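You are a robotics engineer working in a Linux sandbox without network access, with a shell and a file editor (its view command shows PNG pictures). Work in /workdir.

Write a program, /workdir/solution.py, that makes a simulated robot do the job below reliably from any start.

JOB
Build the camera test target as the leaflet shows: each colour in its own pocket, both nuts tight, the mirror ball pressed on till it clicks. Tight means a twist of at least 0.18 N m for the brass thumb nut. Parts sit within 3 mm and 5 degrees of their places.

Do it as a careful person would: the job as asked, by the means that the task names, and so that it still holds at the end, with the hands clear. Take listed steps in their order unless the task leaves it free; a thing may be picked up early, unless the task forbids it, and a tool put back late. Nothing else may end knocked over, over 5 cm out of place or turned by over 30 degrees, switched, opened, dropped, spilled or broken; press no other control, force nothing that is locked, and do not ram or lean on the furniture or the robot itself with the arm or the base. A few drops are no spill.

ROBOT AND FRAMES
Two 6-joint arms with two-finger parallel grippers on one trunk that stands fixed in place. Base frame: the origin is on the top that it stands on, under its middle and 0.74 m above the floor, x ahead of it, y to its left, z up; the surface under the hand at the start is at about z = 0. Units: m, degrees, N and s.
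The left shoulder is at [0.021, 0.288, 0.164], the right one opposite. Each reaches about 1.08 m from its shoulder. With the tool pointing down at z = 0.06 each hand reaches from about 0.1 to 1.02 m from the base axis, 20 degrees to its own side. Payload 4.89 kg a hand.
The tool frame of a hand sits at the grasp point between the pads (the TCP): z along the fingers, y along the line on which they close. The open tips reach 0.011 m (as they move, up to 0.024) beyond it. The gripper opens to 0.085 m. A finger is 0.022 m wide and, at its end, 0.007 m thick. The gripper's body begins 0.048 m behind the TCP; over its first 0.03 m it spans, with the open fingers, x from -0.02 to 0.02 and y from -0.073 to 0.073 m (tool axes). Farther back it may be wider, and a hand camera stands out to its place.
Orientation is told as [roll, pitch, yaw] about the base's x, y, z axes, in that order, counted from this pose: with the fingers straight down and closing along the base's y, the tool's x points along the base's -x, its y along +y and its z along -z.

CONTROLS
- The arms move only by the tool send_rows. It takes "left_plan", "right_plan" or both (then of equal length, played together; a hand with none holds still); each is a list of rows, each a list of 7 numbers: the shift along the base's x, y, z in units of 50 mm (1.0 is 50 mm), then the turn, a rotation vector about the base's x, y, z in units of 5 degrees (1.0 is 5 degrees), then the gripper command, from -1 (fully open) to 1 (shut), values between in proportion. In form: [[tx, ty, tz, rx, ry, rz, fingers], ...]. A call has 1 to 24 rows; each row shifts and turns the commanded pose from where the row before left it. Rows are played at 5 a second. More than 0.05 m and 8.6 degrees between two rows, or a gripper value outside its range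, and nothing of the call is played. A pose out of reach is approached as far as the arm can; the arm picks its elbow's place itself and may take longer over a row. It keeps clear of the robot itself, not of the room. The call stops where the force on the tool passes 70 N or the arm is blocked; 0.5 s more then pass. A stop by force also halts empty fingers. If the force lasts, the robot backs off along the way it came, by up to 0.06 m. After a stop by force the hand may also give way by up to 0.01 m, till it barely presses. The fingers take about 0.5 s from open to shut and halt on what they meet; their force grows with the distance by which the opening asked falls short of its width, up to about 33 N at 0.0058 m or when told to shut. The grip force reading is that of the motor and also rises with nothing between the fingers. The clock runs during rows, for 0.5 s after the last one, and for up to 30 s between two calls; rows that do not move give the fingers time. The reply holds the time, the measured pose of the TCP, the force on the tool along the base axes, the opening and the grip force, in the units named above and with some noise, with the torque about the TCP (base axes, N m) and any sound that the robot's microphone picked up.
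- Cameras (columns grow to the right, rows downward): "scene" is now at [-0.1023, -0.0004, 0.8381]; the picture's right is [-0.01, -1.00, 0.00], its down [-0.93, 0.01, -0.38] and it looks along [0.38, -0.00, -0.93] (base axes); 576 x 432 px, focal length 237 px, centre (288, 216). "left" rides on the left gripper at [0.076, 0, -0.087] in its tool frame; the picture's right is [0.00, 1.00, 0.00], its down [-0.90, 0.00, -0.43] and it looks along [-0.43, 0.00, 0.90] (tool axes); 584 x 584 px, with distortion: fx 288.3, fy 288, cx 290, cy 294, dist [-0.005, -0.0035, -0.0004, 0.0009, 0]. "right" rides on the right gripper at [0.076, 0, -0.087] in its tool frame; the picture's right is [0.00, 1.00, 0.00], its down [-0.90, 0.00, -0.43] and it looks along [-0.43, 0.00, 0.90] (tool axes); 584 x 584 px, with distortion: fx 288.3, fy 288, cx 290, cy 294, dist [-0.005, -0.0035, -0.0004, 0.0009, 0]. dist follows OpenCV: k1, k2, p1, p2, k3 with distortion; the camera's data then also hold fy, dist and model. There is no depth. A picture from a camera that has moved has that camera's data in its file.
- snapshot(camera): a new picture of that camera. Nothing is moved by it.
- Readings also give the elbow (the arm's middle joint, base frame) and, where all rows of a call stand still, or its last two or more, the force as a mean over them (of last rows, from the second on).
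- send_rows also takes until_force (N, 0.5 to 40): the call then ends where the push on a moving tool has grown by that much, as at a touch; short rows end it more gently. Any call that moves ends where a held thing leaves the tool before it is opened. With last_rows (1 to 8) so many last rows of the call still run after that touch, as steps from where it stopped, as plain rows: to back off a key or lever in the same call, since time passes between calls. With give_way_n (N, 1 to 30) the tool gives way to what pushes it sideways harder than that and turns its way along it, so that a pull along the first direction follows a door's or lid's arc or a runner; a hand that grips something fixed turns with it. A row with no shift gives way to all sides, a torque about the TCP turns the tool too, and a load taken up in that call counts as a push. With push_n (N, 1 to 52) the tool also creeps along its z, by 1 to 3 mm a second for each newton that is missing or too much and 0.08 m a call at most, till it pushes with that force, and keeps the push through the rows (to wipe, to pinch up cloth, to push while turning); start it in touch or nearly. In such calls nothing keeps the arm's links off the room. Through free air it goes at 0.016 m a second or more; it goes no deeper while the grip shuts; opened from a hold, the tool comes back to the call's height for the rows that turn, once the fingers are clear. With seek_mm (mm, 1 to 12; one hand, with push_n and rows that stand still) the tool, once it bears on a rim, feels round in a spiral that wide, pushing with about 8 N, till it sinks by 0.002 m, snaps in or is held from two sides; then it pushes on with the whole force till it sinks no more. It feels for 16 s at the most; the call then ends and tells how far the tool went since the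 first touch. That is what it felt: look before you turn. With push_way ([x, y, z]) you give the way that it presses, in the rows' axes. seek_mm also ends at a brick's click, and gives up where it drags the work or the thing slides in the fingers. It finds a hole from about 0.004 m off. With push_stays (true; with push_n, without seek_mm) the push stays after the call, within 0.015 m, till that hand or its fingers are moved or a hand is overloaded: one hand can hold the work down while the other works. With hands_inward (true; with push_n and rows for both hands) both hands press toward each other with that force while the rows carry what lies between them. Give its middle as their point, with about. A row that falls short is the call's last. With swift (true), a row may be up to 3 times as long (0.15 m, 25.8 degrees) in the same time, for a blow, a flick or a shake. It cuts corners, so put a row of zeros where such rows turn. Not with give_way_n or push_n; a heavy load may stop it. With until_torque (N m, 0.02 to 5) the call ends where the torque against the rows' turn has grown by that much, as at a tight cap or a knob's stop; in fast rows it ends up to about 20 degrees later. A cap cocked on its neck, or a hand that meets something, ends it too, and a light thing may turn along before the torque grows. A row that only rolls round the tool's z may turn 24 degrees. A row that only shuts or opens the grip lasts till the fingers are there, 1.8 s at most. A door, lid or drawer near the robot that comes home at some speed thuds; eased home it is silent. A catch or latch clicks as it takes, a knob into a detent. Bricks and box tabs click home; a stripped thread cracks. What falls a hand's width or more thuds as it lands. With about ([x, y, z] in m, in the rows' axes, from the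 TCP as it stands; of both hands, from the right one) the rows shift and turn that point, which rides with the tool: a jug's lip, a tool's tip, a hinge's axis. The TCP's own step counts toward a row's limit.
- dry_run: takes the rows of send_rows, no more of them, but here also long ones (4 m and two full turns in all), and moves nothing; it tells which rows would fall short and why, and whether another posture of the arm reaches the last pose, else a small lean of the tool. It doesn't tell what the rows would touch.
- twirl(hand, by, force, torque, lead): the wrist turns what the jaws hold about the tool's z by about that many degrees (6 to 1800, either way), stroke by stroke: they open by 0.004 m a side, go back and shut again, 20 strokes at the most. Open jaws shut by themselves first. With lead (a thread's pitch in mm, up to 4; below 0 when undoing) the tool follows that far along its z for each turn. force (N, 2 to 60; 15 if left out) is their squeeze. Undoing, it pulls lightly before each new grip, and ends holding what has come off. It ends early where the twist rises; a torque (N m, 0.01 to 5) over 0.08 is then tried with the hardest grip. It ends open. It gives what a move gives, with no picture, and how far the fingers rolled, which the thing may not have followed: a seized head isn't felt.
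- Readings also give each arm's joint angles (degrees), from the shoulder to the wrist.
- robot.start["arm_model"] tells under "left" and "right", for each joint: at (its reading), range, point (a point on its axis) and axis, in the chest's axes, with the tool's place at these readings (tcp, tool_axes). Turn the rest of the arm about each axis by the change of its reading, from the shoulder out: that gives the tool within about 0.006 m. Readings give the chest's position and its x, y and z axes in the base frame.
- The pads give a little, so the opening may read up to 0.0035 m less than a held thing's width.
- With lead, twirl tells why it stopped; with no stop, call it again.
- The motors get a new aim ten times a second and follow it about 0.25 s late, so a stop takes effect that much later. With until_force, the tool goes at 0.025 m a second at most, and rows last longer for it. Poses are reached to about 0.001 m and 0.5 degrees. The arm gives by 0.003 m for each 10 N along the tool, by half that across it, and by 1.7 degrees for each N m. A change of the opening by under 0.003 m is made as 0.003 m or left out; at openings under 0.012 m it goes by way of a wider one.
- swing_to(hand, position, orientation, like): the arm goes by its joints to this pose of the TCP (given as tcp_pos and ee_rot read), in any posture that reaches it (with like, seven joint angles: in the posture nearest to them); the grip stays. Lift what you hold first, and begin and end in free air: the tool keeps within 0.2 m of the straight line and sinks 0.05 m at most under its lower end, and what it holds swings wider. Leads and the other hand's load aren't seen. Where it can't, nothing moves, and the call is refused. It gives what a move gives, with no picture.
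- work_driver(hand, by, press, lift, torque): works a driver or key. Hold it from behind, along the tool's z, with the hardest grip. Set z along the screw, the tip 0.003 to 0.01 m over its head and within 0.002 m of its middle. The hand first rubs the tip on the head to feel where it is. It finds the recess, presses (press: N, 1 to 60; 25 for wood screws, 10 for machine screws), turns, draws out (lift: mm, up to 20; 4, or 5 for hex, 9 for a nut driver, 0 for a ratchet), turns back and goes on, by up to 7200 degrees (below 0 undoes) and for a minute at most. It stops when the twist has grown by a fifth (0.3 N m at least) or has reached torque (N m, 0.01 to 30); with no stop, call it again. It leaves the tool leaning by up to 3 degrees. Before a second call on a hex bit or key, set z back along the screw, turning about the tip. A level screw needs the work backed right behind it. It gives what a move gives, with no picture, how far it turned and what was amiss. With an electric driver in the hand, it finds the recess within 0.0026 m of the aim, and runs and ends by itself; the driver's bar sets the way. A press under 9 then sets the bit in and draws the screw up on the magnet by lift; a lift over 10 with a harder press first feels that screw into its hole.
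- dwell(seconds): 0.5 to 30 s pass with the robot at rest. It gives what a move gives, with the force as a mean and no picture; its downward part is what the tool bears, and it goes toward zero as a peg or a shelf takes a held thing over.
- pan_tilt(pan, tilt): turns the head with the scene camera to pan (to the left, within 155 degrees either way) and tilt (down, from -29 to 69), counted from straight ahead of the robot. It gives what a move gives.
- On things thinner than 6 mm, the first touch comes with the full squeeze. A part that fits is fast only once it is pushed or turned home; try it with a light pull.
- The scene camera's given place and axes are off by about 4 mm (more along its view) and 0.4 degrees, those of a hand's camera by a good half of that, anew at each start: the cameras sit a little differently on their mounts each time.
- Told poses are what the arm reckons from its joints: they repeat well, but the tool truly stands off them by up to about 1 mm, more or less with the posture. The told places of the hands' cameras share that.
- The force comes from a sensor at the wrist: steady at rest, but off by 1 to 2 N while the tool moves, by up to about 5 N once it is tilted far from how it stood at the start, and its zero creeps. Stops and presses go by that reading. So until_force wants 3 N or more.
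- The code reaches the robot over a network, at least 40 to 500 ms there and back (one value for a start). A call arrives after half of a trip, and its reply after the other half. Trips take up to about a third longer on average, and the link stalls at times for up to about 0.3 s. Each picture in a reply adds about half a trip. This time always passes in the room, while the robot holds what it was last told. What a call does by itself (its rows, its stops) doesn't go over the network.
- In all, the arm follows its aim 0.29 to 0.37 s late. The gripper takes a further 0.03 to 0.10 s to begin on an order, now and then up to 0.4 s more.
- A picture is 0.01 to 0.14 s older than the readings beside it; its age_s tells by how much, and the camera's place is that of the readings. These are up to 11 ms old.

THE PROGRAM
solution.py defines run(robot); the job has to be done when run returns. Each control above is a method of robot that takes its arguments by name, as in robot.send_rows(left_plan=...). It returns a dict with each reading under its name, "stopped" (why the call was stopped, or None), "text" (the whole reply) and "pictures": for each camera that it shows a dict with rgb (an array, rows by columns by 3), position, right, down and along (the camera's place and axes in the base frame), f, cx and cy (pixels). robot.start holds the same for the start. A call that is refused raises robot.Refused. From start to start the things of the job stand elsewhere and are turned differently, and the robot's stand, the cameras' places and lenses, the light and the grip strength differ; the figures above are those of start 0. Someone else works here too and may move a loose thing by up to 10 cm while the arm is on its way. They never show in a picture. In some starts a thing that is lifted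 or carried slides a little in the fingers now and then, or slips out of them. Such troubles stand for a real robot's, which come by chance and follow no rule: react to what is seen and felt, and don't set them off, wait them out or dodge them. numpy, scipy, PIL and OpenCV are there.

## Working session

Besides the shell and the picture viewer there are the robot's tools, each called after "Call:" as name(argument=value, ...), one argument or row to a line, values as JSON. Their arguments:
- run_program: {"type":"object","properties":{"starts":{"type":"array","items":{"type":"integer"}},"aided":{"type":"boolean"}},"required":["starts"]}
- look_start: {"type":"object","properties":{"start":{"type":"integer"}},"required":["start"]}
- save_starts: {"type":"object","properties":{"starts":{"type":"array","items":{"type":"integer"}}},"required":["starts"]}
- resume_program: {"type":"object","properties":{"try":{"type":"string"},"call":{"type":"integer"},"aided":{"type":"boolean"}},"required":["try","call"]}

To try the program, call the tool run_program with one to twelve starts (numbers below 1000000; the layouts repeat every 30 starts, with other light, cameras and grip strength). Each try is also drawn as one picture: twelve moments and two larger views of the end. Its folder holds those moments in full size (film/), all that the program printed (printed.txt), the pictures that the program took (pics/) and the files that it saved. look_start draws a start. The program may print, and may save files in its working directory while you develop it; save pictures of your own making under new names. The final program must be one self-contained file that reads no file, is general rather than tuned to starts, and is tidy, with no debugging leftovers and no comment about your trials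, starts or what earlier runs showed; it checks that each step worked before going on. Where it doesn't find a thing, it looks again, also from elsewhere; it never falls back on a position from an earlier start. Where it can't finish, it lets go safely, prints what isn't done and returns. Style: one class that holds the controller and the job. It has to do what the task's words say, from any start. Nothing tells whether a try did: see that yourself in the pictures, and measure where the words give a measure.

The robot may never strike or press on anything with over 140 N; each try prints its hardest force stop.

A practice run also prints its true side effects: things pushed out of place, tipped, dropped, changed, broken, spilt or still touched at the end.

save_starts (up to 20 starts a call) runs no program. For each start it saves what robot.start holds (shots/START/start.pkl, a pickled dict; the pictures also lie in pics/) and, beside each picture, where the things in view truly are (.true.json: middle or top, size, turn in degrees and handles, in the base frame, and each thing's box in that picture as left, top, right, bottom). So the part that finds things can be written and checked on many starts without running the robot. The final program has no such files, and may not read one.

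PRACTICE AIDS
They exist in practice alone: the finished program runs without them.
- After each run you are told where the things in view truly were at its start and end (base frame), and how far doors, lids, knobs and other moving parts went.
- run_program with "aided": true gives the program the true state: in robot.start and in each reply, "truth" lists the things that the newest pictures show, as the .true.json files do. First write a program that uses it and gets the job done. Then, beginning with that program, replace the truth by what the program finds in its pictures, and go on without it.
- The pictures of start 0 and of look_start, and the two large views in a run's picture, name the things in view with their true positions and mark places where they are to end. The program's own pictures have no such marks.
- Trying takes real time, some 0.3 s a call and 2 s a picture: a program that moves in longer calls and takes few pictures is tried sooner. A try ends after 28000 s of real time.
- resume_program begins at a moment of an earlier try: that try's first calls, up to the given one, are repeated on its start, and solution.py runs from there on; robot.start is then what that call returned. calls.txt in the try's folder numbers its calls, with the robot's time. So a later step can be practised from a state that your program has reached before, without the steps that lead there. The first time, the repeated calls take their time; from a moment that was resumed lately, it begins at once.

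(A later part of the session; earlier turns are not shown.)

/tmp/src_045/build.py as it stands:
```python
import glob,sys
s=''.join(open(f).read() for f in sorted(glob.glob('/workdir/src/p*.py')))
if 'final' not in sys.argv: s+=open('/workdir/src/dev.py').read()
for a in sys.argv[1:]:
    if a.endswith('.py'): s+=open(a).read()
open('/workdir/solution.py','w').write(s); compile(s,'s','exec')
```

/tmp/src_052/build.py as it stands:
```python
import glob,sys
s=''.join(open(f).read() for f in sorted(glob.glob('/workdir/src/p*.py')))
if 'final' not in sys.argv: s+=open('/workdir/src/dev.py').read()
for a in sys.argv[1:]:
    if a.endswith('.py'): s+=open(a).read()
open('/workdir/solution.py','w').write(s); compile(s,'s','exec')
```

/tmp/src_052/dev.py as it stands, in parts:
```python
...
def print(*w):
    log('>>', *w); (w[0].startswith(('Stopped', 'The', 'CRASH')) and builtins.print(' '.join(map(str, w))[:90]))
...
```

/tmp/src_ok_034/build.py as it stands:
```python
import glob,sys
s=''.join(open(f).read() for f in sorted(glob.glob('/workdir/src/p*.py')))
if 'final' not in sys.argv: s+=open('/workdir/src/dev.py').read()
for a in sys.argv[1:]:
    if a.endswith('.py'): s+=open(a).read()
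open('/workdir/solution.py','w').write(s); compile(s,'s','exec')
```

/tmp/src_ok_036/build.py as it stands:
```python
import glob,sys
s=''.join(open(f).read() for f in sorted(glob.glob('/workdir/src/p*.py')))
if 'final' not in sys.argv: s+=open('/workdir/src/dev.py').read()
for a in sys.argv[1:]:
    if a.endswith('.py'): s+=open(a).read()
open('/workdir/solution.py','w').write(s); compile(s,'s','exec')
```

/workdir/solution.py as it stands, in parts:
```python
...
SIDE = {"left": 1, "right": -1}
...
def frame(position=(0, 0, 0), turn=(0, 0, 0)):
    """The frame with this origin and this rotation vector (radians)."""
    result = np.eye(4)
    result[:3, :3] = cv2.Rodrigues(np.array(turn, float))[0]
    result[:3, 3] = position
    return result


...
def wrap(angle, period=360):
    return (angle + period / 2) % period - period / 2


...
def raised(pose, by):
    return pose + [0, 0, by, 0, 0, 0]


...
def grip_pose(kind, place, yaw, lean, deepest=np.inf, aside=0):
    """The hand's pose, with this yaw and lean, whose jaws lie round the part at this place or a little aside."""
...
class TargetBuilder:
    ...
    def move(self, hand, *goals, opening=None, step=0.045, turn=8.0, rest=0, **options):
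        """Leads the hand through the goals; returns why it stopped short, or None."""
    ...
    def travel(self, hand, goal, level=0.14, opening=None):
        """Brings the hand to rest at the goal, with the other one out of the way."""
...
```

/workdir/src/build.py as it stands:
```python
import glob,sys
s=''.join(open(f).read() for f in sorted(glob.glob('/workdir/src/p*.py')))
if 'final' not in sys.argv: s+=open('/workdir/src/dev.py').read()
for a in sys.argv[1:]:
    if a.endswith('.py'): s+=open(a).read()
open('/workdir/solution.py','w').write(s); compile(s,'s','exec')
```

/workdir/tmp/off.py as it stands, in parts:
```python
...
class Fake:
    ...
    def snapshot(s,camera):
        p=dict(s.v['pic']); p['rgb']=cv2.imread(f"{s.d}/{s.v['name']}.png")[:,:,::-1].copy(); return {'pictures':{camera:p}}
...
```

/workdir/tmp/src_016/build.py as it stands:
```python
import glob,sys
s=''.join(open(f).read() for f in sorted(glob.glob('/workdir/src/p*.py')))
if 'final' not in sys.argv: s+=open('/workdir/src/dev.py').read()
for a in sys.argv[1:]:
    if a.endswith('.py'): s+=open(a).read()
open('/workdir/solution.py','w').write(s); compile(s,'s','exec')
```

View /workdir/runs/053_start205/film.png

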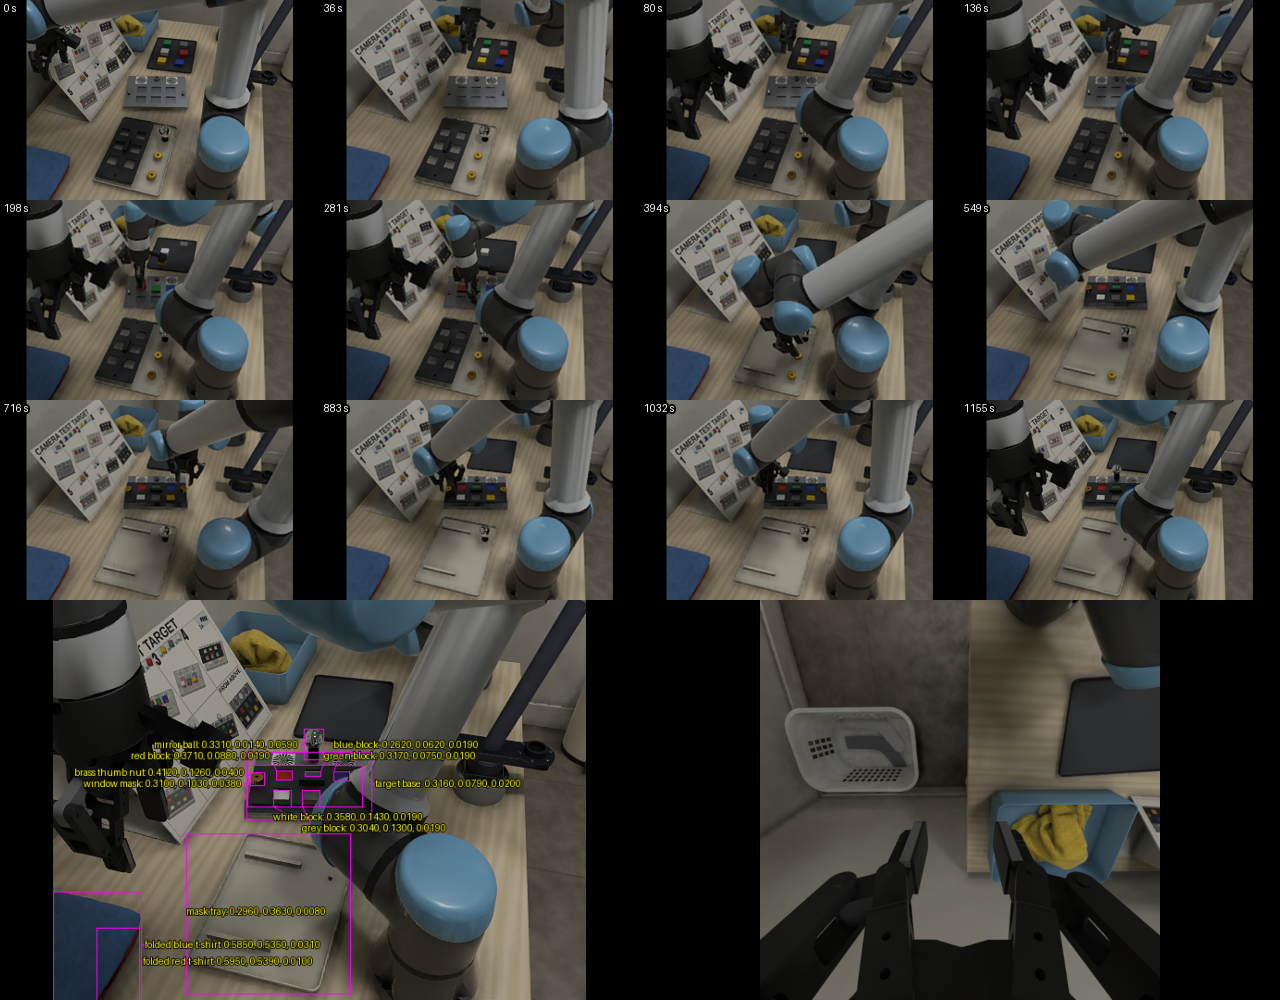

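```bash
cd /workdir; python3 - <<'EOF'
import glob,cv2,numpy as np
ims=[]
for s in range(203,213):
    f=sorted(glob.glob(f'runs/053_start{s}/pics/*_left.png'),key=lambda p:int(p.split('/')[-1].split('_')[0]))[-1]
    im=cv2.imread(f)[::-1,::-1][200:584].copy(); im=(255*(im/255)**.7).astype(np.uint8); im=cv2.resize(im,None,fx=.8,fy=.8,interpolation=cv2.INTER_AREA)
    cv2.putText(im,str(s),(5,25),0,.8,(0,255,255),2); ims.append(im)
ims+=[0*ims[0]]*2
cv2.imwrite('tmp/ends.png',np.vstack([np.hstack(ims[i:i+3]) for i in range(0,12,3)]))
EOF
ls runs/053_start209/pics | grep png | tr '\n' ' '; grep -n "snapshot" runs/053_start209/calls.txt | sed -n 50,100p | cut -d: -f2 | tr '\n' ';'
```

```text
000_left.png 000_right.png 000_scene.png 013_left.png 017_left.png 020_left.png 024_left.png 028_left.png 031_left.png 035_left.png 039_left.png 042_left.png 049_right.png 052_right.png 056_right.png 059_right.png 063_right.png 066_right.png 070_right.png 076_right.png 080_right.png 090_right.png 100_right.png 104_right.png 109_right.png 113_right.png 123_right.png 132_right.png 136_right.png 141_right.png 144_right.png 155_right.png 164_right.png 167_right.png 172_right.png 176_right.png 186_right.png 194_right.png 198_right.png 203_right.png 206_right.png 216_right.png 225_right.png 228_right.png 233_right.png 237_right.png 247_right.png 255_right.png 264_right.png 267_right.png 270_right.png 273_right.png 281_left.png 284_left.png 294_left.png 303_left.png 306_left.png 311_left.png 314_left.png 319_left.png 323_left.png 326_left.png 329_left.png 333_left.png 336_left.png 341_left.png 345_left.png 353_left.png 356_left.png 359_left.png 362_left.png 366_left.png 369_left.png 374_left.png 377_left.png 385_left.png 388_left.png 391_left.png 394_left.png 398_left.png 401_left.png 406_left.png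 409_left.png 417_left.png 420_left.png 423_left.png 426_left.png 429_left.png 432_left.png 438_left.png 442_left.png 451_left.png 464_left.png 467_left.png 470_left.png 531_left.png 534_left.png 544_left.png 556_left.png 559_left.png 562_left.png 621_left.png 660_left.png 692_left.png 707_left.png 724_left.png 748_left.png 781_left.png 819_left.png 822_left.png 826_left.png 835_left.png 844_left.png 852_left.png 861_left.png 864_left.png 247 319.9 s snapshot;250 326.5 s snapshot;259 338.6 s snapshot;267 349.7 s snapshot;270 353.2 s snapshot;275 358.4 s snapshot;278 361.9 s snapshot;283 367.9 s snapshot;286 371.6 s snapshot;289 374.6 s snapshot;292 383.7 s snapshot;295 387.7 s snapshot;298 392.4 s snapshot;303 398.8 s snapshot;307 406.0 s snapshot;314 415.4 s snapshot;317 419.0 s snapshot;320 422.4 s snapshot;323 430.1 s snapshot;326 434.8 s snapshot;329 440.4 s snapshot;334 447.9 s snapshot;337 452.1 s snapshot;344 461.5 s snapshot;347 465.0 s snapshot;350 468.2 s snapshot;353 476.5 s snapshot;356 481.2 s snapshot;359 486.0 s snapshot;364 492.6 s snapshot;367 498.3 s snapshot;374 508.4 s snapshot;377 512.5 s snapshot;380 515.4 s snapshot;383 524.5 s snapshot;386 528.4 s snapshot;389 533.1 s snapshot;394 539.7 s snapshot;398 548.5 s snapshot;407 559.1 s snapshot;419 576.7 s snapshot;422 580.1 s snapshot;425 583.0 s snapshot;483 682.5 s snapshot;486 685.7 s snapshot;495 696.8 s snapshot;507 714.3 s snapshot;510 717.8 s snapshot;513 720.7 s snapshot;569 823.3 s snapshot;607 875.3 s snapshot;
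```

View /workdir/tmp/ends.png

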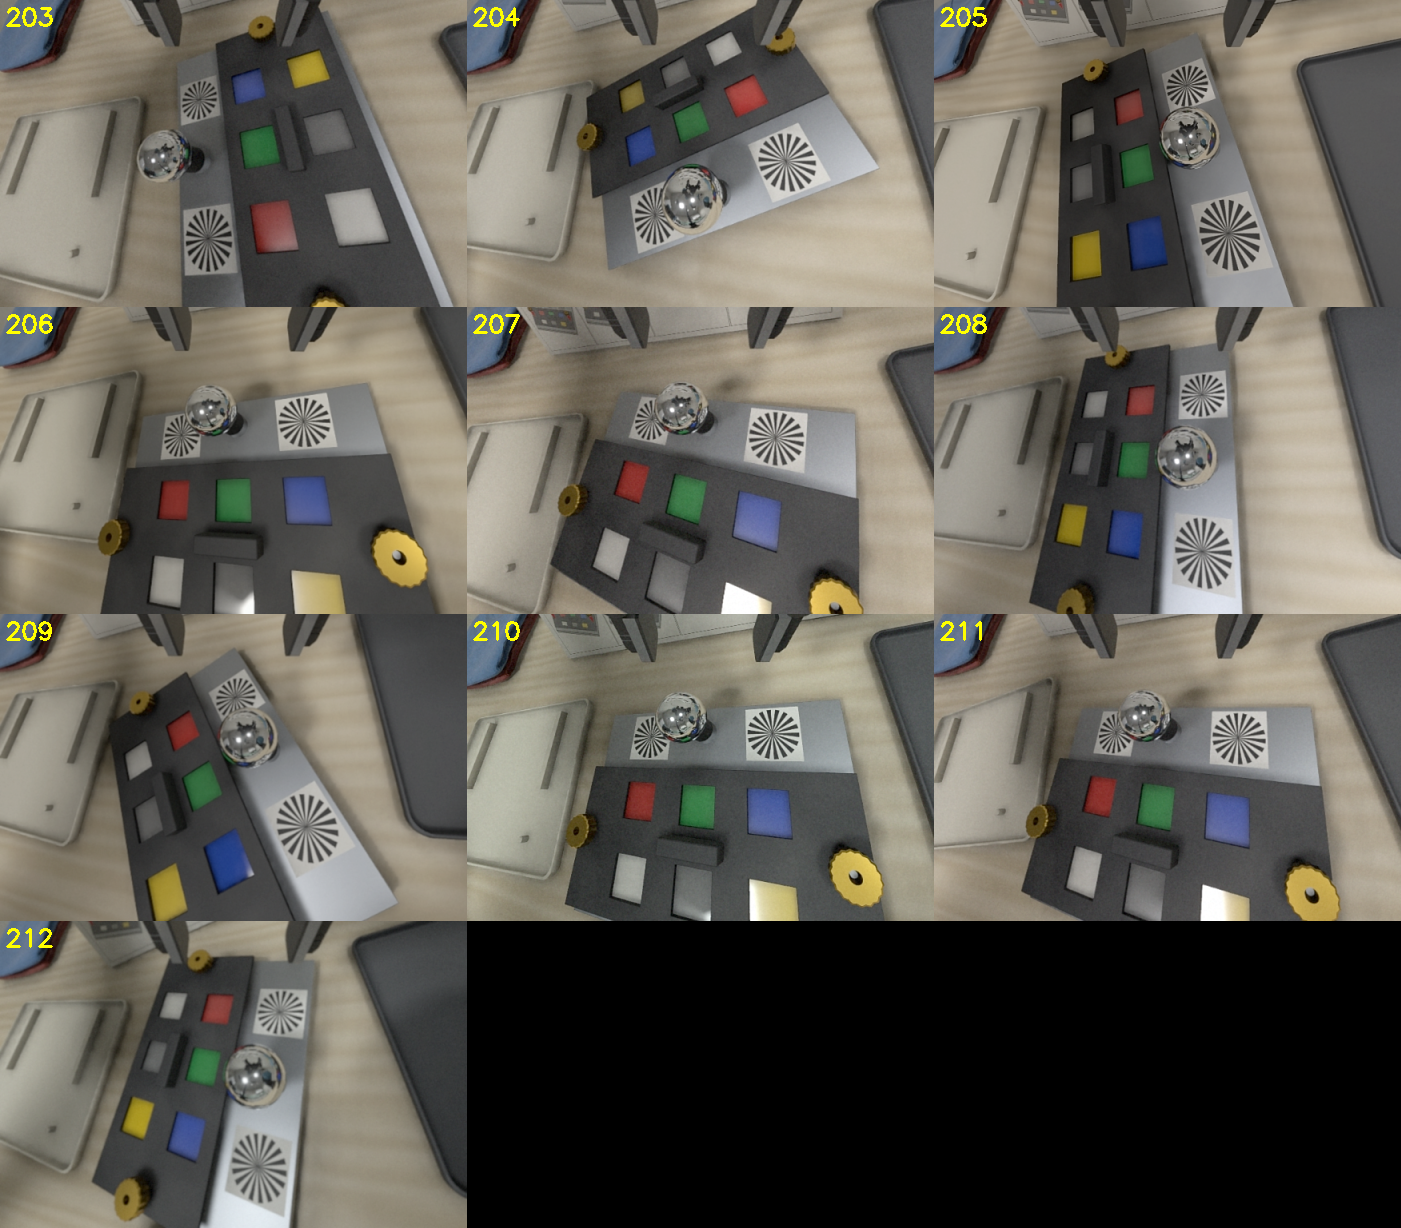

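```bash
cd /workdir; P=runs/053_start205/pics; Q=runs/053_start209/pics; ls $P | grep png | tail -8 | tr '\n' ' '; python3 - <<'EOF'
import glob,cv2,numpy as np
fs=sorted(glob.glob('runs/053_start205/pics/*_left.png'),key=lambda p:int(p.split('/')[-1].split('_')[0]))[-4:-1]
fs+=[f'runs/053_start209/pics/{k}_left.png' for k in (311,314,345,377,409,442)]
ims=[]
for f in fs:
    im=cv2.imread(f)[::-1,::-1][130:584].copy(); im=(255*(im/255)**.7).astype(np.uint8); im=cv2.resize(im,None,fx=.85,fy=.85,interpolation=cv2.INTER_AREA)
    cv2.putText(im,f[14:17]+' '+f[-12:-9],(5,25),0,.8,(0,255,255),2); ims.append(im)
cv2.imwrite('tmp/ends.png',np.vstack([np.hstack(ims[i:i+3]) for i in range(0,9,3)]))
EOF
```

```text
691_left.png 726_left.png 755_left.png 759_left.png 763_left.png 772_left.png 781_left.png 785_left.png 
```

View /workdir/tmp/ends.png

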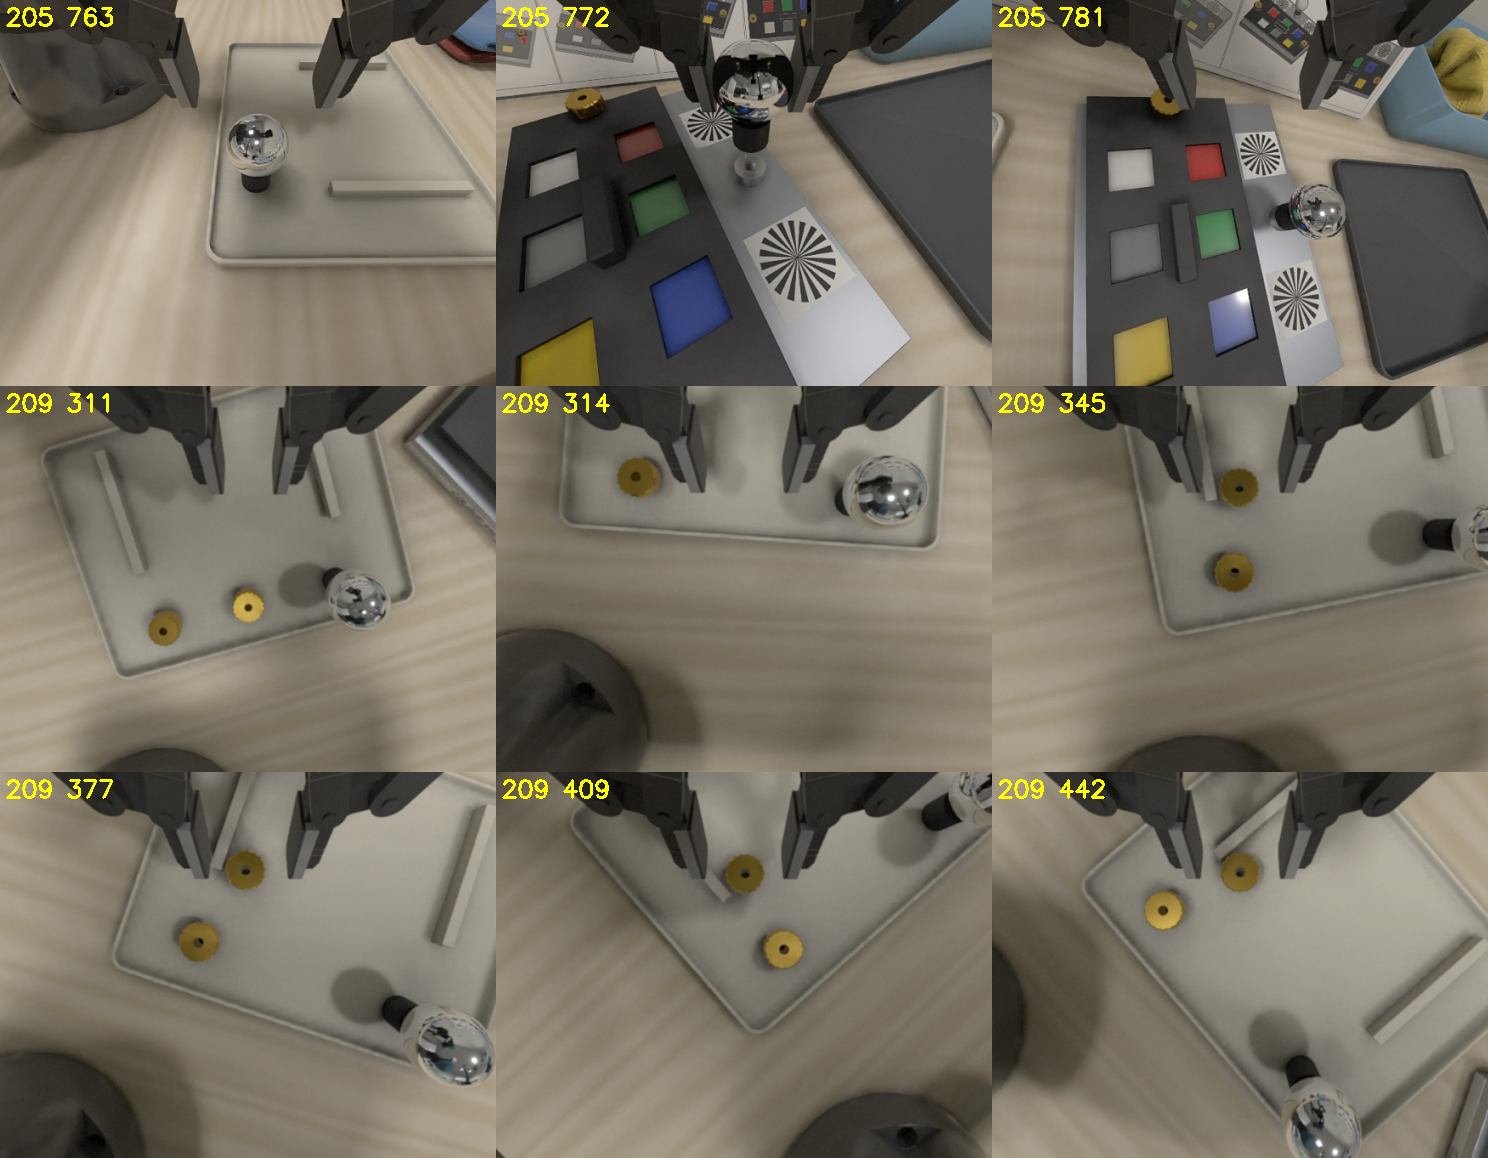

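```bash
cd /workdir; cp solution.py /tmp/solution_final_053.py; cp solution.py tmp/solution_final_053.py
cat > tmp/x_tight.py <<'EOF'


def run(robot):
    start = dict(robot.dwell(seconds=0.5))
    start["pictures"] = {h: robot.snapshot(camera=h)["pictures"][h] for h in SIDE}
    robot.start = start
    j = TargetBuilder(robot); h = j.working = "left"; j.rear = 0.45
    j.travel(h, np.array([0.33, 0.03, 0.32, 0, 0, 0]), opening=0.05)
    T = robot.snapshot(camera=h)["truth"]
    nuts = lambda T: [t for t in T if "nut" in t["name"]]
    for t in nuts(T):
        c = np.array(t["centre"]); place = frame((c[0], c[1], t["foot_top_z"][0]))
        pose = grip_pose("nut", place, -10, 0)
        mine = lambda: min(nuts(robot.snapshot(camera=h)["truth"]), key=lambda o: np.linalg.norm(np.subtract(o["centre"], c)))
        j.travel(h, raised(pose, 0.03), level=0.12, opening=0.036)
        before = mine()["yaw"]
        j.move(h, pose, until_force=5); j.move(h, rest=2); zero = j.reading[h + "_torque"][2]
        j.move(h, opening=0); tw = [0]
        while len(tw) < 45 and max(tw) < 0.22:
            j.move(h, j.aim[h] + [0, 0, 0, 0, 0, 1.5], rest=2); tw.append(zero - j.reading[h + "_torque"][2])
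        j.move(h, opening=0.036); j.move(h, raised(j.aim[h], 0.03), rest=2)
        print("nut at", c.round(3), "undoing twist %.2f" % max(tw), "after", len(tw) - 1, "steps; nut turned by %.0f deg" % wrap(mine()["yaw"] - before))
EOF
python3 src/build.py final tmp/x_tight.py; for s in 203 204 205 206 207 208 209 210 211 212; do echo $s $(tail -1 runs/053_start$s/calls.txt); done
```

```text
203 662 894.8 s send_rows
204 681 991.2 s send_rows
205 729 1154.4 s send_rows
206 611 822.8 s send_rows
207 630 914.4 s send_rows
208 730 947.0 s send_rows
209 808 1143.5 s send_rows
210 697 897.9 s send_rows
211 589 831.0 s send_rows
212 690 1018.0 s send_rows
```

Call:
resume_program(
  try="053_start205",
  call=729,
  aided=true,
)

```text
start 205: the program ran to its end; ended at 1206 s after 36 calls; force stops 0; side effects: none; picture: runs/054_start205/film.png
truly, at the start (base frame, m): target base middle [0.317, 0.078, 0.02], turned -167.0 degrees; red block middle [0.262, -0.21, 0.013], turned -170.0 degrees; green block middle [0.355, -0.277, 0.013], turned -86.0 degrees; blue block middle [0.266, -0.13, 0.013], turned -86.0 degrees; white block middle [0.35, -0.201, 0.013], turned -86.0 degrees; grey block middle [0.275, -0.282, 0.013], turned -86.0 degrees; yellow block middle [0.345, -0.125, 0.013], turned -86.0 degrees; window mask middle [0.334, 0.363, 0.025], turned -90.0 degrees; brass thumb nut middle [0.232, 0.438, 0.012], turned -90.0 degrees; brass thumb nut middle [0.232, 0.368, 0.012], turned -90.0 degrees; mirror ball middle [0.228, 0.293, 0.035], turned -90.0 degrees; target leaflet middle [0.581, 0.068, 0.133], turned -94.0 degrees; folded blue t-shirt middle [0.585, 0.535, 0.031], turned -89.0 degrees; folded red t-shirt middle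 [0.595, 0.539, 0.01], turned -91.0 degrees; mask tray middle [0.296, 0.363, 0.008], turned -90.0 degrees; yellow t-shirt middle [0.568, -0.321, 0.036], its own corners (two of the hem, then the upper outer ends) [[0.489, -0.325, 0.005], [0.561, -0.317, 0.005], [0.617, -0.419, 0.005], [0.513, -0.244, 0.005]], the middle of its top edge [0.652, -0.344, 0.009], 20% lying open
truly, at the end (base frame, m): target base middle [0.316, 0.079, 0.02], turned -167.0 degrees; red block middle [0.371, 0.088, 0.019], turned -167.0 degrees; green block middle [0.317, 0.076, 0.019], turned -77.0 degrees; blue block middle [0.262, 0.062, 0.019], turned -77.0 degrees; white block middle [0.358, 0.143, 0.019], turned -77.0 degrees; grey block middle [0.304, 0.13, 0.019], turned -77.0 degrees; yellow block middle [0.25, 0.117, 0.019], turned -77.0 degrees; window mask middle [0.31, 0.103, 0.038], turned 13.0 degrees; brass thumb nut middle [0.209, 0.078, 0.04], turned -157.0 degrees; brass thumb nut middle [0.412, 0.126, 0.04], turned -178.0 degrees; mirror ball middle [0.331, 0.015, 0.059], turned 165.0 degrees; target leaflet middle [0.581, 0.068, 0.133], turned -94.0 degrees; mask tray middle [0.296, 0.363, 0.008], turned -90.0 degrees; block tray middle [0.31, -0.203, 0.006], turned -86.0 degrees; folded blue t-shirt middle [0.585, 0.535, 0.031], turned -89.0 degrees
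nut at [0.209 0.078 0.04 ] undoing twist 0.28 after 8 steps; nut turned by 1 deg
nut at [0.412 0.126 0.04 ] undoing twist 0.22 after 4 steps; nut turned by 1 deg
```

Call:
resume_program(
  try="053_start203",
  call=662,
  aided=true,
)

```text
start 203: the program ran to its end; ended at 949 s after 42 calls; force stops 0; side effects: none; picture: runs/055_start203/film.png
truly, at the start (base frame, m): target base middle [0.314, 0.075, 0.02], turned 9.0 degrees; red block middle [0.256, -0.215, 0.013], turned 32.0 degrees; green block middle [0.36, -0.286, 0.013], turned -85.0 degrees; blue block middle [0.268, -0.141, 0.013], turned -85.0 degrees; white block middle [0.353, -0.21, 0.013], turned -85.0 degrees; grey block middle [0.28, -0.292, 0.013], turned -85.0 degrees; yellow block middle [0.347, -0.134, 0.013], turned -85.0 degrees; window mask middle [0.334, 0.316, 0.024], turned 89.0 degrees; brass thumb nut middle [0.22, 0.439, 0.012], turned -90.0 degrees; brass thumb nut middle [0.22, 0.369, 0.012], turned -90.0 degrees; mirror ball middle [0.217, 0.294, 0.035], turned -90.0 degrees; yellow t-shirt middle [0.568, -0.321, 0.036], its own corners (two of the hem, then the upper outer ends) [[0.489, -0.325, 0.005], [0.561, -0.317, 0.005], [0.617, -0.419, 0.005], [0.513, -0.244, 0.005]], the middle of its top edge [0.652, -0.344, 0.009], 20% lying open; folded blue t-shirt middle [0.585, 0.535, 0.031], turned -89.0 degrees; blue washing tub middle [0.565, -0.33, 0.043], turned -90.0 degrees; folded red t-shirt middle [0.595, 0.539, 0.01], turned -91.0 degrees; target leaflet middle [0.6, 0.07, 0.133], turned -91.0 degrees
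truly, at the end (base frame, m): target base middle [0.313, 0.077, 0.02], turned 8.0 degrees; red block middle [0.257, 0.073, 0.019], turned 8.0 degrees; green block middle [0.313, 0.081, 0.019], turned -81.0 degrees; blue block middle [0.368, 0.089, 0.019], turned -82.0 degrees; white block middle [0.265, 0.018, 0.019], turned -82.0 degrees; grey block middle [0.32, 0.026, 0.019], turned -82.0 degrees; yellow block middle [0.376, 0.033, 0.019], turned -82.0 degrees; window mask middle [0.316, 0.052, 0.038], turned -172.0 degrees; brass thumb nut middle [0.214, 0.038, 0.04], turned 128.0 degrees; brass thumb nut middle [0.42, 0.068, 0.04], turned 175.0 degrees; mirror ball middle [0.304, 0.142, 0.059], turned 165.0 degrees; target leaflet middle [0.6, 0.07, 0.133], turned -91.0 degrees; block tray middle [0.314, -0.213, 0.006], turned -85.0 degrees; mask tray middle [0.284, 0.364, 0.008], turned -90.0 degrees; yellow t-shirt middle [0.569, -0.321, 0.036], its own corners (two of the hem, then the upper outer ends) [[0.49, -0.325, 0.005], [0.563, -0.318, 0.005], [0.618, -0.42, 0.005], [0.515, -0.244, 0.005]], the middle of its top edge [0.653, -0.345, 0.009], 21% lying open; blue washing tub middle [0.566, -0.331, 0.043], turned -90.0 degrees
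nut at [0.214 0.038 0.04 ] undoing twist 0.26 after 17 steps; nut turned by 2 deg
nut at [0.42  0.068 0.04 ] undoing twist 0.22 after 1 steps; nut turned by 0 deg
```

Call:
resume_program(
  try="053_start204",
  call=681,
  aided=true,
)

```text
start 204: the program ran to its end; ended at 1027 s after 28 calls; force stops 0; side effects: none; picture: runs/056_start204/film.png
truly, at the start (base frame, m): target base middle [0.286, 0.032, 0.02], turned 108.0 degrees; green block middle [0.311, -0.344, 0.013], turned -93.0 degrees; blue block middle [0.24, -0.188, 0.013], turned -93.0 degrees; white block middle [0.318, -0.247, 0.013], turned 18.0 degrees; yellow block middle [0.32, -0.193, 0.013], turned -93.0 degrees; window mask middle [0.298, 0.315, 0.025], turned -90.0 degrees; brass thumb nut middle [0.196, 0.39, 0.012], turned -90.0 degrees; brass thumb nut middle [0.196, 0.32, 0.012], turned -90.0 degrees; mirror ball middle [0.192, 0.245, 0.035], turned -90.0 degrees; yellow t-shirt middle [0.518, -0.371, 0.036], its own corners (two of the hem, then the upper outer ends) [[0.439, -0.375, 0.005], [0.511, -0.367, 0.005], [0.567, -0.469, 0.005], [0.463, -0.294, 0.005]], the middle of its top edge [0.602, -0.394, 0.009], 20% lying open; blue washing tub middle [0.515, -0.38, 0.043], turned -90.0 degrees; target leaflet middle [0.553, 0.047, 0.133], turned -92.0 degrees; folded blue t-shirt middle [0.535, 0.485, 0.031], turned -89.0 degrees; folded red t-shirt middle [0.545, 0.489, 0.01], turned -91.0 degrees; block tray middle [0.275, -0.266, 0.006], turned -93.0 degrees
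truly, at the end (base frame, m): target base middle [0.285, 0.035, 0.02], turned 109.0 degrees; red block middle [0.3, -0.019, 0.019], turned -161.0 degrees; green block middle [0.282, 0.034, 0.019], turned -71.0 degrees; blue block middle [0.262, 0.087, 0.019], turned -71.0 degrees; white block middle [0.353, 0.0, 0.019], turned 19.0 degrees; grey block middle [0.334, 0.052, 0.019], turned -71.0 degrees; yellow block middle [0.315, 0.105, 0.019], turned -161.0 degrees; window mask middle [0.308, 0.043, 0.038], turned -71.0 degrees; brass thumb nut middle [0.341, -0.056, 0.04], turned 141.0 degrees; brass thumb nut middle [0.274, 0.141, 0.04], turned -88.0 degrees; mirror ball middle [0.222, 0.013, 0.059], turned -180.0 degrees; mask tray middle [0.26, 0.315, 0.008], turned -90.0 degrees; target leaflet middle [0.553, 0.047, 0.133], turned -92.0 degrees; block tray middle [0.275, -0.266, 0.006], turned -93.0 degrees; yellow t-shirt middle [0.518, -0.371, 0.036], its own corners (two of the hem, then the upper outer ends) [[0.439, -0.375, 0.005], [0.511, -0.367, 0.005], [0.567, -0.469, 0.005], [0.463, -0.294, 0.005]], the middle of its top edge [0.602, -0.394, 0.009], 20% lying open; blue washing tub middle [0.515, -0.38, 0.043], turned -90.0 degrees
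nut at [ 0.341 -0.056  0.04 ] undoing twist 0.28 after 1 steps; nut turned by 1 deg
nut at [0.274 0.141 0.04 ] undoing twist 0.24 after 3 steps; nut turned by 2 deg
```

Call:
resume_program(
  try="053_start206",
  call=611,
  aided=true,
)

```text
start 206: the program ran to its end; ended at 860 s after 31 calls; force stops 0; side effects: none; picture: runs/057_start206/film.png
truly, at the start (base frame, m): target base middle [0.2, 0.038, 0.02], turned -89.0 degrees; red block middle [0.213, -0.265, 0.013], turned -179.0 degrees; green block middle [0.312, -0.343, 0.013], turned -89.0 degrees; blue block middle [0.23, -0.192, 0.013], turned -89.0 degrees; white block middle [0.311, -0.267, 0.013], turned -89.0 degrees; grey block middle [0.232, -0.344, 0.013], turned -89.0 degrees; yellow block middle [0.31, -0.191, 0.013], turned -89.0 degrees; window mask middle [0.298, 0.315, 0.025], turned -90.0 degrees; brass thumb nut middle [0.196, 0.39, 0.012], turned -90.0 degrees; brass thumb nut middle [0.196, 0.32, 0.012], turned -90.0 degrees; mirror ball middle [0.192, 0.245, 0.035], turned -90.0 degrees; target leaflet middle [0.526, 0.013, 0.133], turned -98.0 degrees; yellow t-shirt middle [0.518, -0.371, 0.036], its own corners (two of the hem, then the upper outer ends) [[0.439, -0.375, 0.005], [0.511, -0.367, 0.005], [0.567, -0.469, 0.005], [0.463, -0.294, 0.005]], the middle of its top edge [0.602, -0.394, 0.009], 20% lying open; blue washing tub middle [0.515, -0.38, 0.043], turned -90.0 degrees; folded blue t-shirt middle [0.535, 0.485, 0.031], turned -89.0 degrees; folded red t-shirt middle [0.545, 0.489, 0.01], turned -91.0 degrees
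truly, at the end (base frame, m): target base middle [0.2, 0.038, 0.02], turned -89.0 degrees; red block middle [0.203, 0.095, 0.019], turned -179.0 degrees; green block middle [0.204, 0.039, 0.019], turned -89.0 degrees; blue block middle [0.205, -0.018, 0.019], turned -89.0 degrees; white block middle [0.147, 0.093, 0.019], turned -89.0 degrees; grey block middle [0.148, 0.038, 0.019], turned -88.0 degrees; yellow block middle [0.149, -0.018, 0.019], turned -88.0 degrees; window mask middle [0.176, 0.037, 0.038], turned -89.0 degrees; brass thumb nut middle [0.174, 0.142, 0.04], turned 157.0 degrees; brass thumb nut middle [0.179, -0.066, 0.04], turned 171.0 degrees; mirror ball middle [0.266, 0.04, 0.059], turned 180.0 degrees; block tray middle [0.271, -0.268, 0.006], turned -89.0 degrees; target leaflet middle [0.526, 0.013, 0.133], turned -98.0 degrees; mask tray middle [0.26, 0.315, 0.008], turned -90.0 degrees; yellow t-shirt middle [0.518, -0.371, 0.036], its own corners (two of the hem, then the upper outer ends) [[0.439, -0.375, 0.005], [0.511, -0.367, 0.005], [0.567, -0.469, 0.005], [0.463, -0.294, 0.005]], the middle of its top edge [0.602, -0.394, 0.009], 20% lying open; blue washing tub middle [0.515, -0.38, 0.043], turned -90.0 degrees
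nut at [0.174 0.142 0.04 ] undoing twist 0.26 after 6 steps; nut turned by 1 deg
nut at [ 0.179 -0.066  0.04 ] undoing twist 0.22 after 1 steps; nut turned by 1 deg
```

Call:
resume_program(
  try="053_start207",
  call=630,
  aided=true,
)

```text
start 207: the program ran to its end; ended at 975 s after 45 calls; force stops 0; side effects: none; picture: runs/058_start207/film.png
truly, at the start (base frame, m): target base middle [0.274, -0.019, 0.02], turned -103.0 degrees; red block middle [0.262, -0.334, 0.013], turned 91.0 degrees; green block middle [0.335, -0.394, 0.013], turned -87.0 degrees; blue block middle [0.247, -0.246, 0.013], turned -87.0 degrees; white block middle [0.331, -0.318, 0.013], turned -87.0 degrees; grey block middle [0.255, -0.398, 0.013], turned -87.0 degrees; yellow block middle [0.327, -0.242, 0.013], turned -87.0 degrees; window mask middle [0.333, 0.29, 0.025], turned 87.0 degrees; brass thumb nut middle [0.212, 0.344, 0.012], turned -92.0 degrees; brass thumb nut middle [0.211, 0.274, 0.012], turned -92.0 degrees; mirror ball middle [0.205, 0.199, 0.035], turned -92.0 degrees; target leaflet middle [0.553, 0.029, 0.133], turned -97.0 degrees; yellow t-shirt middle [0.568, -0.421, 0.036], its own corners (two of the hem, then the upper outer ends) [[0.489, -0.425, 0.005], [0.561, -0.417, 0.005], [0.617, -0.519, 0.005], [0.513, -0.344, 0.005]], the middle of its top edge [0.652, -0.444, 0.009], 20% lying open; blue washing tub middle [0.565, -0.43, 0.043], turned -90.0 degrees; folded blue t-shirt middle [0.585, 0.435, 0.031], turned -89.0 degrees
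truly, at the end (base frame, m): target base middle [0.274, -0.017, 0.02], turned -103.0 degrees; red block middle [0.29, 0.037, 0.019], turned 77.0 degrees; green block middle [0.277, -0.019, 0.019], turned -103.0 degrees; blue block middle [0.265, -0.073, 0.019], turned -103.0 degrees; white block middle [0.235, 0.049, 0.019], turned -103.0 degrees; grey block middle [0.223, -0.005, 0.019], turned -103.0 degrees; yellow block middle [0.211, -0.06, 0.019], turned -102.0 degrees; window mask middle [0.25, -0.013, 0.038], turned -103.0 degrees; brass thumb nut middle [0.227, -0.113, 0.04], turned -160.0 degrees; brass thumb nut middle [0.274, 0.089, 0.04], turned 123.0 degrees; mirror ball middle [0.338, -0.032, 0.059], turned -136.0 degrees; mask tray middle [0.274, 0.267, 0.008], turned -92.0 degrees; target leaflet middle [0.553, 0.029, 0.133], turned -97.0 degrees; block tray middle [0.291, -0.32, 0.006], turned -87.0 degrees; yellow t-shirt middle [0.568, -0.421, 0.036], its own corners (two of the hem, then the upper outer ends) [[0.489, -0.425, 0.005], [0.561, -0.417, 0.005], [0.617, -0.519, 0.005], [0.513, -0.344, 0.005]], the middle of its top edge [0.652, -0.444, 0.009], 20% lying open; blue washing tub middle [0.565, -0.43, 0.043], turned -90.0 degrees
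nut at [ 0.227 -0.113  0.04 ] undoing twist 0.22 after 6 steps; nut turned by 1 deg
nut at [0.274 0.089 0.04 ] undoing twist 0.29 after 15 steps; nut turned by 1 deg
```

Call:
resume_program(
  try="053_start208",
  call=730,
  aided=true,
)

```text
start 208: the program ran to its end; ended at 1008 s after 51 calls; force stops 0; side effects: none; picture: runs/059_start208/film.png
truly, at the start (base frame, m): target base middle [0.291, 0.01, 0.02], turned 177.0 degrees; red block middle [0.275, -0.296, 0.013], turned -95.0 degrees; green block middle [0.349, -0.379, 0.013], turned -95.0 degrees; blue block middle [0.282, -0.221, 0.013], turned -95.0 degrees; white block middle [0.368, -0.307, 0.013], turned 32.0 degrees; grey block middle [0.269, -0.372, 0.013], turned -95.0 degrees; yellow block middle [0.361, -0.228, 0.013], turned -95.0 degrees; window mask middle [0.348, 0.265, 0.025], turned -90.0 degrees; brass thumb nut middle [0.246, 0.34, 0.012], turned -90.0 degrees; brass thumb nut middle [0.246, 0.27, 0.012], turned -90.0 degrees; mirror ball middle [0.242, 0.195, 0.035], turned -90.0 degrees; target leaflet middle [0.576, 0.001, 0.133], turned -94.0 degrees; yellow t-shirt middle [0.568, -0.42, 0.036], its own corners (two of the hem, then the upper outer ends) [[0.489, -0.425, 0.005], [0.561, -0.417, 0.005], [0.617, -0.519, 0.005], [0.513, -0.344, 0.005]], the middle of its top edge [0.652, -0.443, 0.009], 20% lying open; blue washing tub middle [0.565, -0.43, 0.043], turned -90.0 degrees; mask tray middle [0.31, 0.265, 0.008], turned -90.0 degrees; folded blue t-shirt middle [0.585, 0.436, 0.031], turned -89.0 degrees
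truly, at the end (base frame, m): target base middle [0.291, 0.011, 0.02], turned 176.0 degrees; red block middle [0.347, 0.004, 0.019], turned -94.0 degrees; green block middle [0.29, 0.008, 0.019], turned -94.0 degrees; blue block middle [0.234, 0.011, 0.019], turned -94.0 degrees; white block middle [0.35, 0.06, 0.019], turned -4.0 degrees; grey block middle [0.294, 0.063, 0.019], turned -94.0 degrees; yellow block middle [0.238, 0.067, 0.019], turned -93.0 degrees; window mask middle [0.293, 0.036, 0.038], turned -4.0 degrees; brass thumb nut middle [0.396, 0.028, 0.04], turned 166.0 degrees; brass thumb nut middle [0.188, 0.042, 0.04], turned 167.0 degrees; mirror ball middle [0.286, -0.055, 0.059], turned -105.0 degrees; mask tray middle [0.31, 0.265, 0.008], turned -90.0 degrees; block tray middle [0.315, -0.3, 0.006], turned -95.0 degrees; target leaflet middle [0.576, 0.001, 0.133], turned -94.0 degrees; yellow t-shirt middle [0.568, -0.42, 0.036], its own corners (two of the hem, then the upper outer ends) [[0.489, -0.425, 0.005], [0.561, -0.417, 0.005], [0.617, -0.519, 0.005], [0.513, -0.344, 0.005]], the middle of its top edge [0.652, -0.443, 0.009], 20% lying open; blue washing tub middle [0.565, -0.43, 0.043], turned -90.0 degrees
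nut at [0.396 0.028 0.04 ] undoing twist 0.23 after 13 steps; nut turned by 0 deg
nut at [0.189 0.042 0.04 ] undoing twist 0.27 after 14 steps; nut turned by 1 deg
```

Call:
resume_program(
  try="053_start209",
  call=808,
  aided=true,
)

```text
start 209: the program ran to its end; ended at 1221 s after 58 calls; force stops 0; side effects: none; picture: runs/060_start209/film.png
truly, at the start (base frame, m): target base middle [0.251, -0.022, 0.02], turned -153.0 degrees; red block middle [0.262, -0.299, 0.013], turned -12.0 degrees; green block middle [0.354, -0.38, 0.013], turned -91.0 degrees; blue block middle [0.278, -0.226, 0.013], turned -91.0 degrees; white block middle [0.356, -0.304, 0.013], turned -91.0 degrees; grey block middle [0.274, -0.378, 0.013], turned -91.0 degrees; yellow block middle [0.358, -0.228, 0.013], turned -91.0 degrees; window mask middle [0.338, 0.263, 0.025], turned -94.0 degrees; brass thumb nut middle [0.241, 0.345, 0.012], turned -94.0 degrees; brass thumb nut middle [0.237, 0.275, 0.012], turned -94.0 degrees; mirror ball middle [0.228, 0.201, 0.035], turned -94.0 degrees; target leaflet middle [0.579, 0.006, 0.133], turned -92.0 degrees; folded blue t-shirt middle [0.585, 0.435, 0.031], turned -89.0 degrees; folded red t-shirt middle [0.595, 0.439, 0.01], turned -91.0 degrees; yellow t-shirt middle [0.568, -0.421, 0.036], its own corners (two of the hem, then the upper outer ends) [[0.489, -0.425, 0.005], [0.561, -0.417, 0.005], [0.617, -0.519, 0.005], [0.513, -0.344, 0.005]], the middle of its top edge [0.652, -0.444, 0.009], 20% lying open; blue washing tub middle [0.565, -0.43, 0.043], turned -90.0 degrees
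truly, at the end (base frame, m): target base middle [0.251, -0.021, 0.02], turned -153.0 degrees; red block middle [0.302, 0.001, 0.019], turned 27.0 degrees; green block middle [0.252, -0.024, 0.019], turned -64.0 degrees; blue block middle [0.203, -0.05, 0.019], turned -63.0 degrees; white block middle [0.277, 0.051, 0.019], turned -63.0 degrees; grey block middle [0.227, 0.026, 0.019], turned -63.0 degrees; yellow block middle [0.178, 0.0, 0.019], turned -63.0 degrees; window mask middle [0.24, 0.001, 0.038], turned 27.0 degrees; brass thumb nut middle [0.147, -0.046, 0.04], turned -126.0 degrees; brass thumb nut middle [0.333, 0.047, 0.04], turned 64.0 degrees; mirror ball middle [0.28, -0.08, 0.059], turned -140.0 degrees; mask tray middle [0.304, 0.266, 0.008], turned -95.0 degrees; target leaflet middle [0.579, 0.006, 0.133], turned -92.0 degrees; block tray middle [0.316, -0.303, 0.006], turned -91.0 degrees; yellow t-shirt middle [0.568, -0.421, 0.036], its own corners (two of the hem, then the upper outer ends) [[0.489, -0.425, 0.005], [0.561, -0.417, 0.005], [0.617, -0.519, 0.005], [0.513, -0.344, 0.005]], the middle of its top edge [0.652, -0.444, 0.009], 20% lying open; blue washing tub middle [0.565, -0.43, 0.043], turned -90.0 degrees
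nut at [ 0.147 -0.046  0.04 ] undoing twist 0.23 after 29 steps; nut turned by 21 deg
nut at [0.333 0.047 0.04 ] undoing twist 0.25 after 5 steps; nut turned by 0 deg
```

Call:
resume_program(
  try="053_start210",
  call=697,
  aided=true,
)

```text
start 210: the program ran to its end; ended at 942 s after 38 calls; force stops 0; side effects: none; picture: runs/061_start210/film.png
truly, at the start (base frame, m): target base middle [0.23, 0.019, 0.02], turned -93.0 degrees; red block middle [0.225, -0.289, 0.013], turned 92.0 degrees; green block middle [0.311, -0.347, 0.013], turned -91.0 degrees; blue block middle [0.233, -0.194, 0.013], turned -91.0 degrees; white block middle [0.318, -0.258, 0.013], turned 151.0 degrees; grey block middle [0.231, -0.346, 0.013], turned -91.0 degrees; yellow block middle [0.313, -0.195, 0.013], turned -91.0 degrees; window mask middle [0.298, 0.315, 0.025], turned -90.0 degrees; brass thumb nut middle [0.196, 0.32, 0.012], turned -90.0 degrees; mirror ball middle [0.192, 0.245, 0.035], turned -90.0 degrees; yellow t-shirt middle [0.518, -0.371, 0.036], its own corners (two of the hem, then the upper outer ends) [[0.439, -0.375, 0.005], [0.511, -0.367, 0.005], [0.567, -0.469, 0.005], [0.463, -0.294, 0.005]], the middle of its top edge [0.602, -0.394, 0.009], 20% lying open; blue washing tub middle [0.515, -0.38, 0.043], turned -90.0 degrees; target leaflet middle [0.518, 0.042, 0.133], turned -95.0 degrees; folded blue t-shirt middle [0.535, 0.485, 0.031], turned -89.0 degrees; folded red t-shirt middle [0.545, 0.489, 0.01], turned -91.0 degrees; block tray middle [0.272, -0.27, 0.006], turned -91.0 degrees
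truly, at the end (base frame, m): target base middle [0.229, 0.018, 0.02], turned -93.0 degrees; red block middle [0.236, 0.074, 0.019], turned -4.0 degrees; green block middle [0.233, 0.019, 0.019], turned -94.0 degrees; blue block middle [0.23, -0.038, 0.019], turned -94.0 degrees; white block middle [0.18, 0.077, 0.019], turned 86.0 degrees; grey block middle [0.177, 0.021, 0.019], turned -94.0 degrees; yellow block middle [0.174, -0.034, 0.019], turned -93.0 degrees; window mask middle [0.204, 0.019, 0.038], turned -93.0 degrees; brass thumb nut middle [0.211, 0.124, 0.04], turned 152.0 degrees; brass thumb nut middle [0.199, -0.084, 0.04], turned 161.0 degrees; mirror ball middle [0.295, 0.015, 0.059], turned -180.0 degrees; block tray middle [0.272, -0.27, 0.006], turned -91.0 degrees; target leaflet middle [0.518, 0.042, 0.133], turned -95.0 degrees; mask tray middle [0.26, 0.315, 0.008], turned -90.0 degrees; yellow t-shirt middle [0.518, -0.371, 0.036], its own corners (two of the hem, then the upper outer ends) [[0.439, -0.375, 0.005], [0.511, -0.367, 0.005], [0.567, -0.469, 0.005], [0.463, -0.294, 0.005]], the middle of its top edge [0.602, -0.394, 0.009], 20% lying open; blue washing tub middle [0.515, -0.38, 0.043], turned -90.0 degrees
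nut at [0.211 0.124 0.04 ] undoing twist 0.33 after 4 steps; nut turned by 1 deg
nut at [ 0.199 -0.084  0.04 ] undoing twist 0.27 after 10 steps; nut turned by 1 deg
```

Call:
resume_program(
  try="053_start211",
  call=589,
  aided=true,
)

```text
start 211: the program ran to its end; ended at 869 s after 30 calls; force stops 0; side effects: none; picture: runs/062_start211/film.png
truly, at the start (base frame, m): target base middle [0.251, -0.023, 0.02], turned -98.0 degrees; red block middle [0.289, -0.332, 0.013], turned 104.0 degrees; green block middle [0.35, -0.384, 0.013], turned -86.0 degrees; blue block middle [0.258, -0.238, 0.013], turned -86.0 degrees; white block middle [0.344, -0.308, 0.013], turned -86.0 degrees; grey block middle [0.27, -0.39, 0.013], turned -86.0 degrees; yellow block middle [0.338, -0.232, 0.013], turned -86.0 degrees; window mask middle [0.353, 0.305, 0.025], turned -94.0 degrees; brass thumb nut middle [0.228, 0.333, 0.012], turned -83.0 degrees; brass thumb nut middle [0.237, 0.263, 0.012], turned -83.0 degrees; mirror ball middle [0.243, 0.188, 0.035], turned -83.0 degrees; yellow t-shirt middle [0.568, -0.42, 0.036], its own corners (two of the hem, then the upper outer ends) [[0.489, -0.425, 0.005], [0.561, -0.417, 0.005], [0.617, -0.519, 0.005], [0.513, -0.344, 0.005]], the middle of its top edge [0.652, -0.443, 0.009], 20% lying open; blue washing tub middle [0.565, -0.43, 0.043], turned -90.0 degrees; target leaflet middle [0.568, -0.023, 0.133], turned -98.0 degrees; block tray middle [0.304, -0.311, 0.006], turned -86.0 degrees; mask tray middle [0.301, 0.266, 0.008], turned -83.0 degrees
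truly, at the end (base frame, m): target base middle [0.251, -0.023, 0.02], turned -97.0 degrees; red block middle [0.261, 0.032, 0.019], turned 83.0 degrees; green block middle [0.254, -0.023, 0.019], turned -97.0 degrees; blue block middle [0.248, -0.078, 0.019], turned -97.0 degrees; white block middle [0.206, 0.04, 0.019], turned -97.0 degrees; grey block middle [0.199, -0.016, 0.019], turned -97.0 degrees; yellow block middle [0.192, -0.071, 0.019], turned -97.0 degrees; window mask middle [0.226, -0.02, 0.038], turned -97.0 degrees; brass thumb nut middle [0.24, 0.083, 0.04], turned 135.0 degrees; brass thumb nut middle [0.214, -0.123, 0.04], turned -123.0 degrees; mirror ball middle [0.316, -0.031, 0.059], turned -98.0 degrees; block tray middle [0.304, -0.311, 0.006], turned -86.0 degrees; target leaflet middle [0.568, -0.023, 0.133], turned -98.0 degrees; mask tray middle [0.301, 0.266, 0.008], turned -83.0 degrees; yellow t-shirt middle [0.568, -0.42, 0.036], its own corners (two of the hem, then the upper outer ends) [[0.489, -0.425, 0.005], [0.561, -0.417, 0.005], [0.617, -0.519, 0.005], [0.513, -0.344, 0.005]], the middle of its top edge [0.652, -0.443, 0.009], 20% lying open; blue washing tub middle [0.565, -0.43, 0.043], turned -90.0 degrees
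nut at [0.24  0.083 0.04 ] undoing twist 0.35 after 1 steps; nut turned by 1 deg
nut at [ 0.214 -0.123  0.04 ] undoing twist 0.22 after 5 steps; nut turned by 8 deg
```

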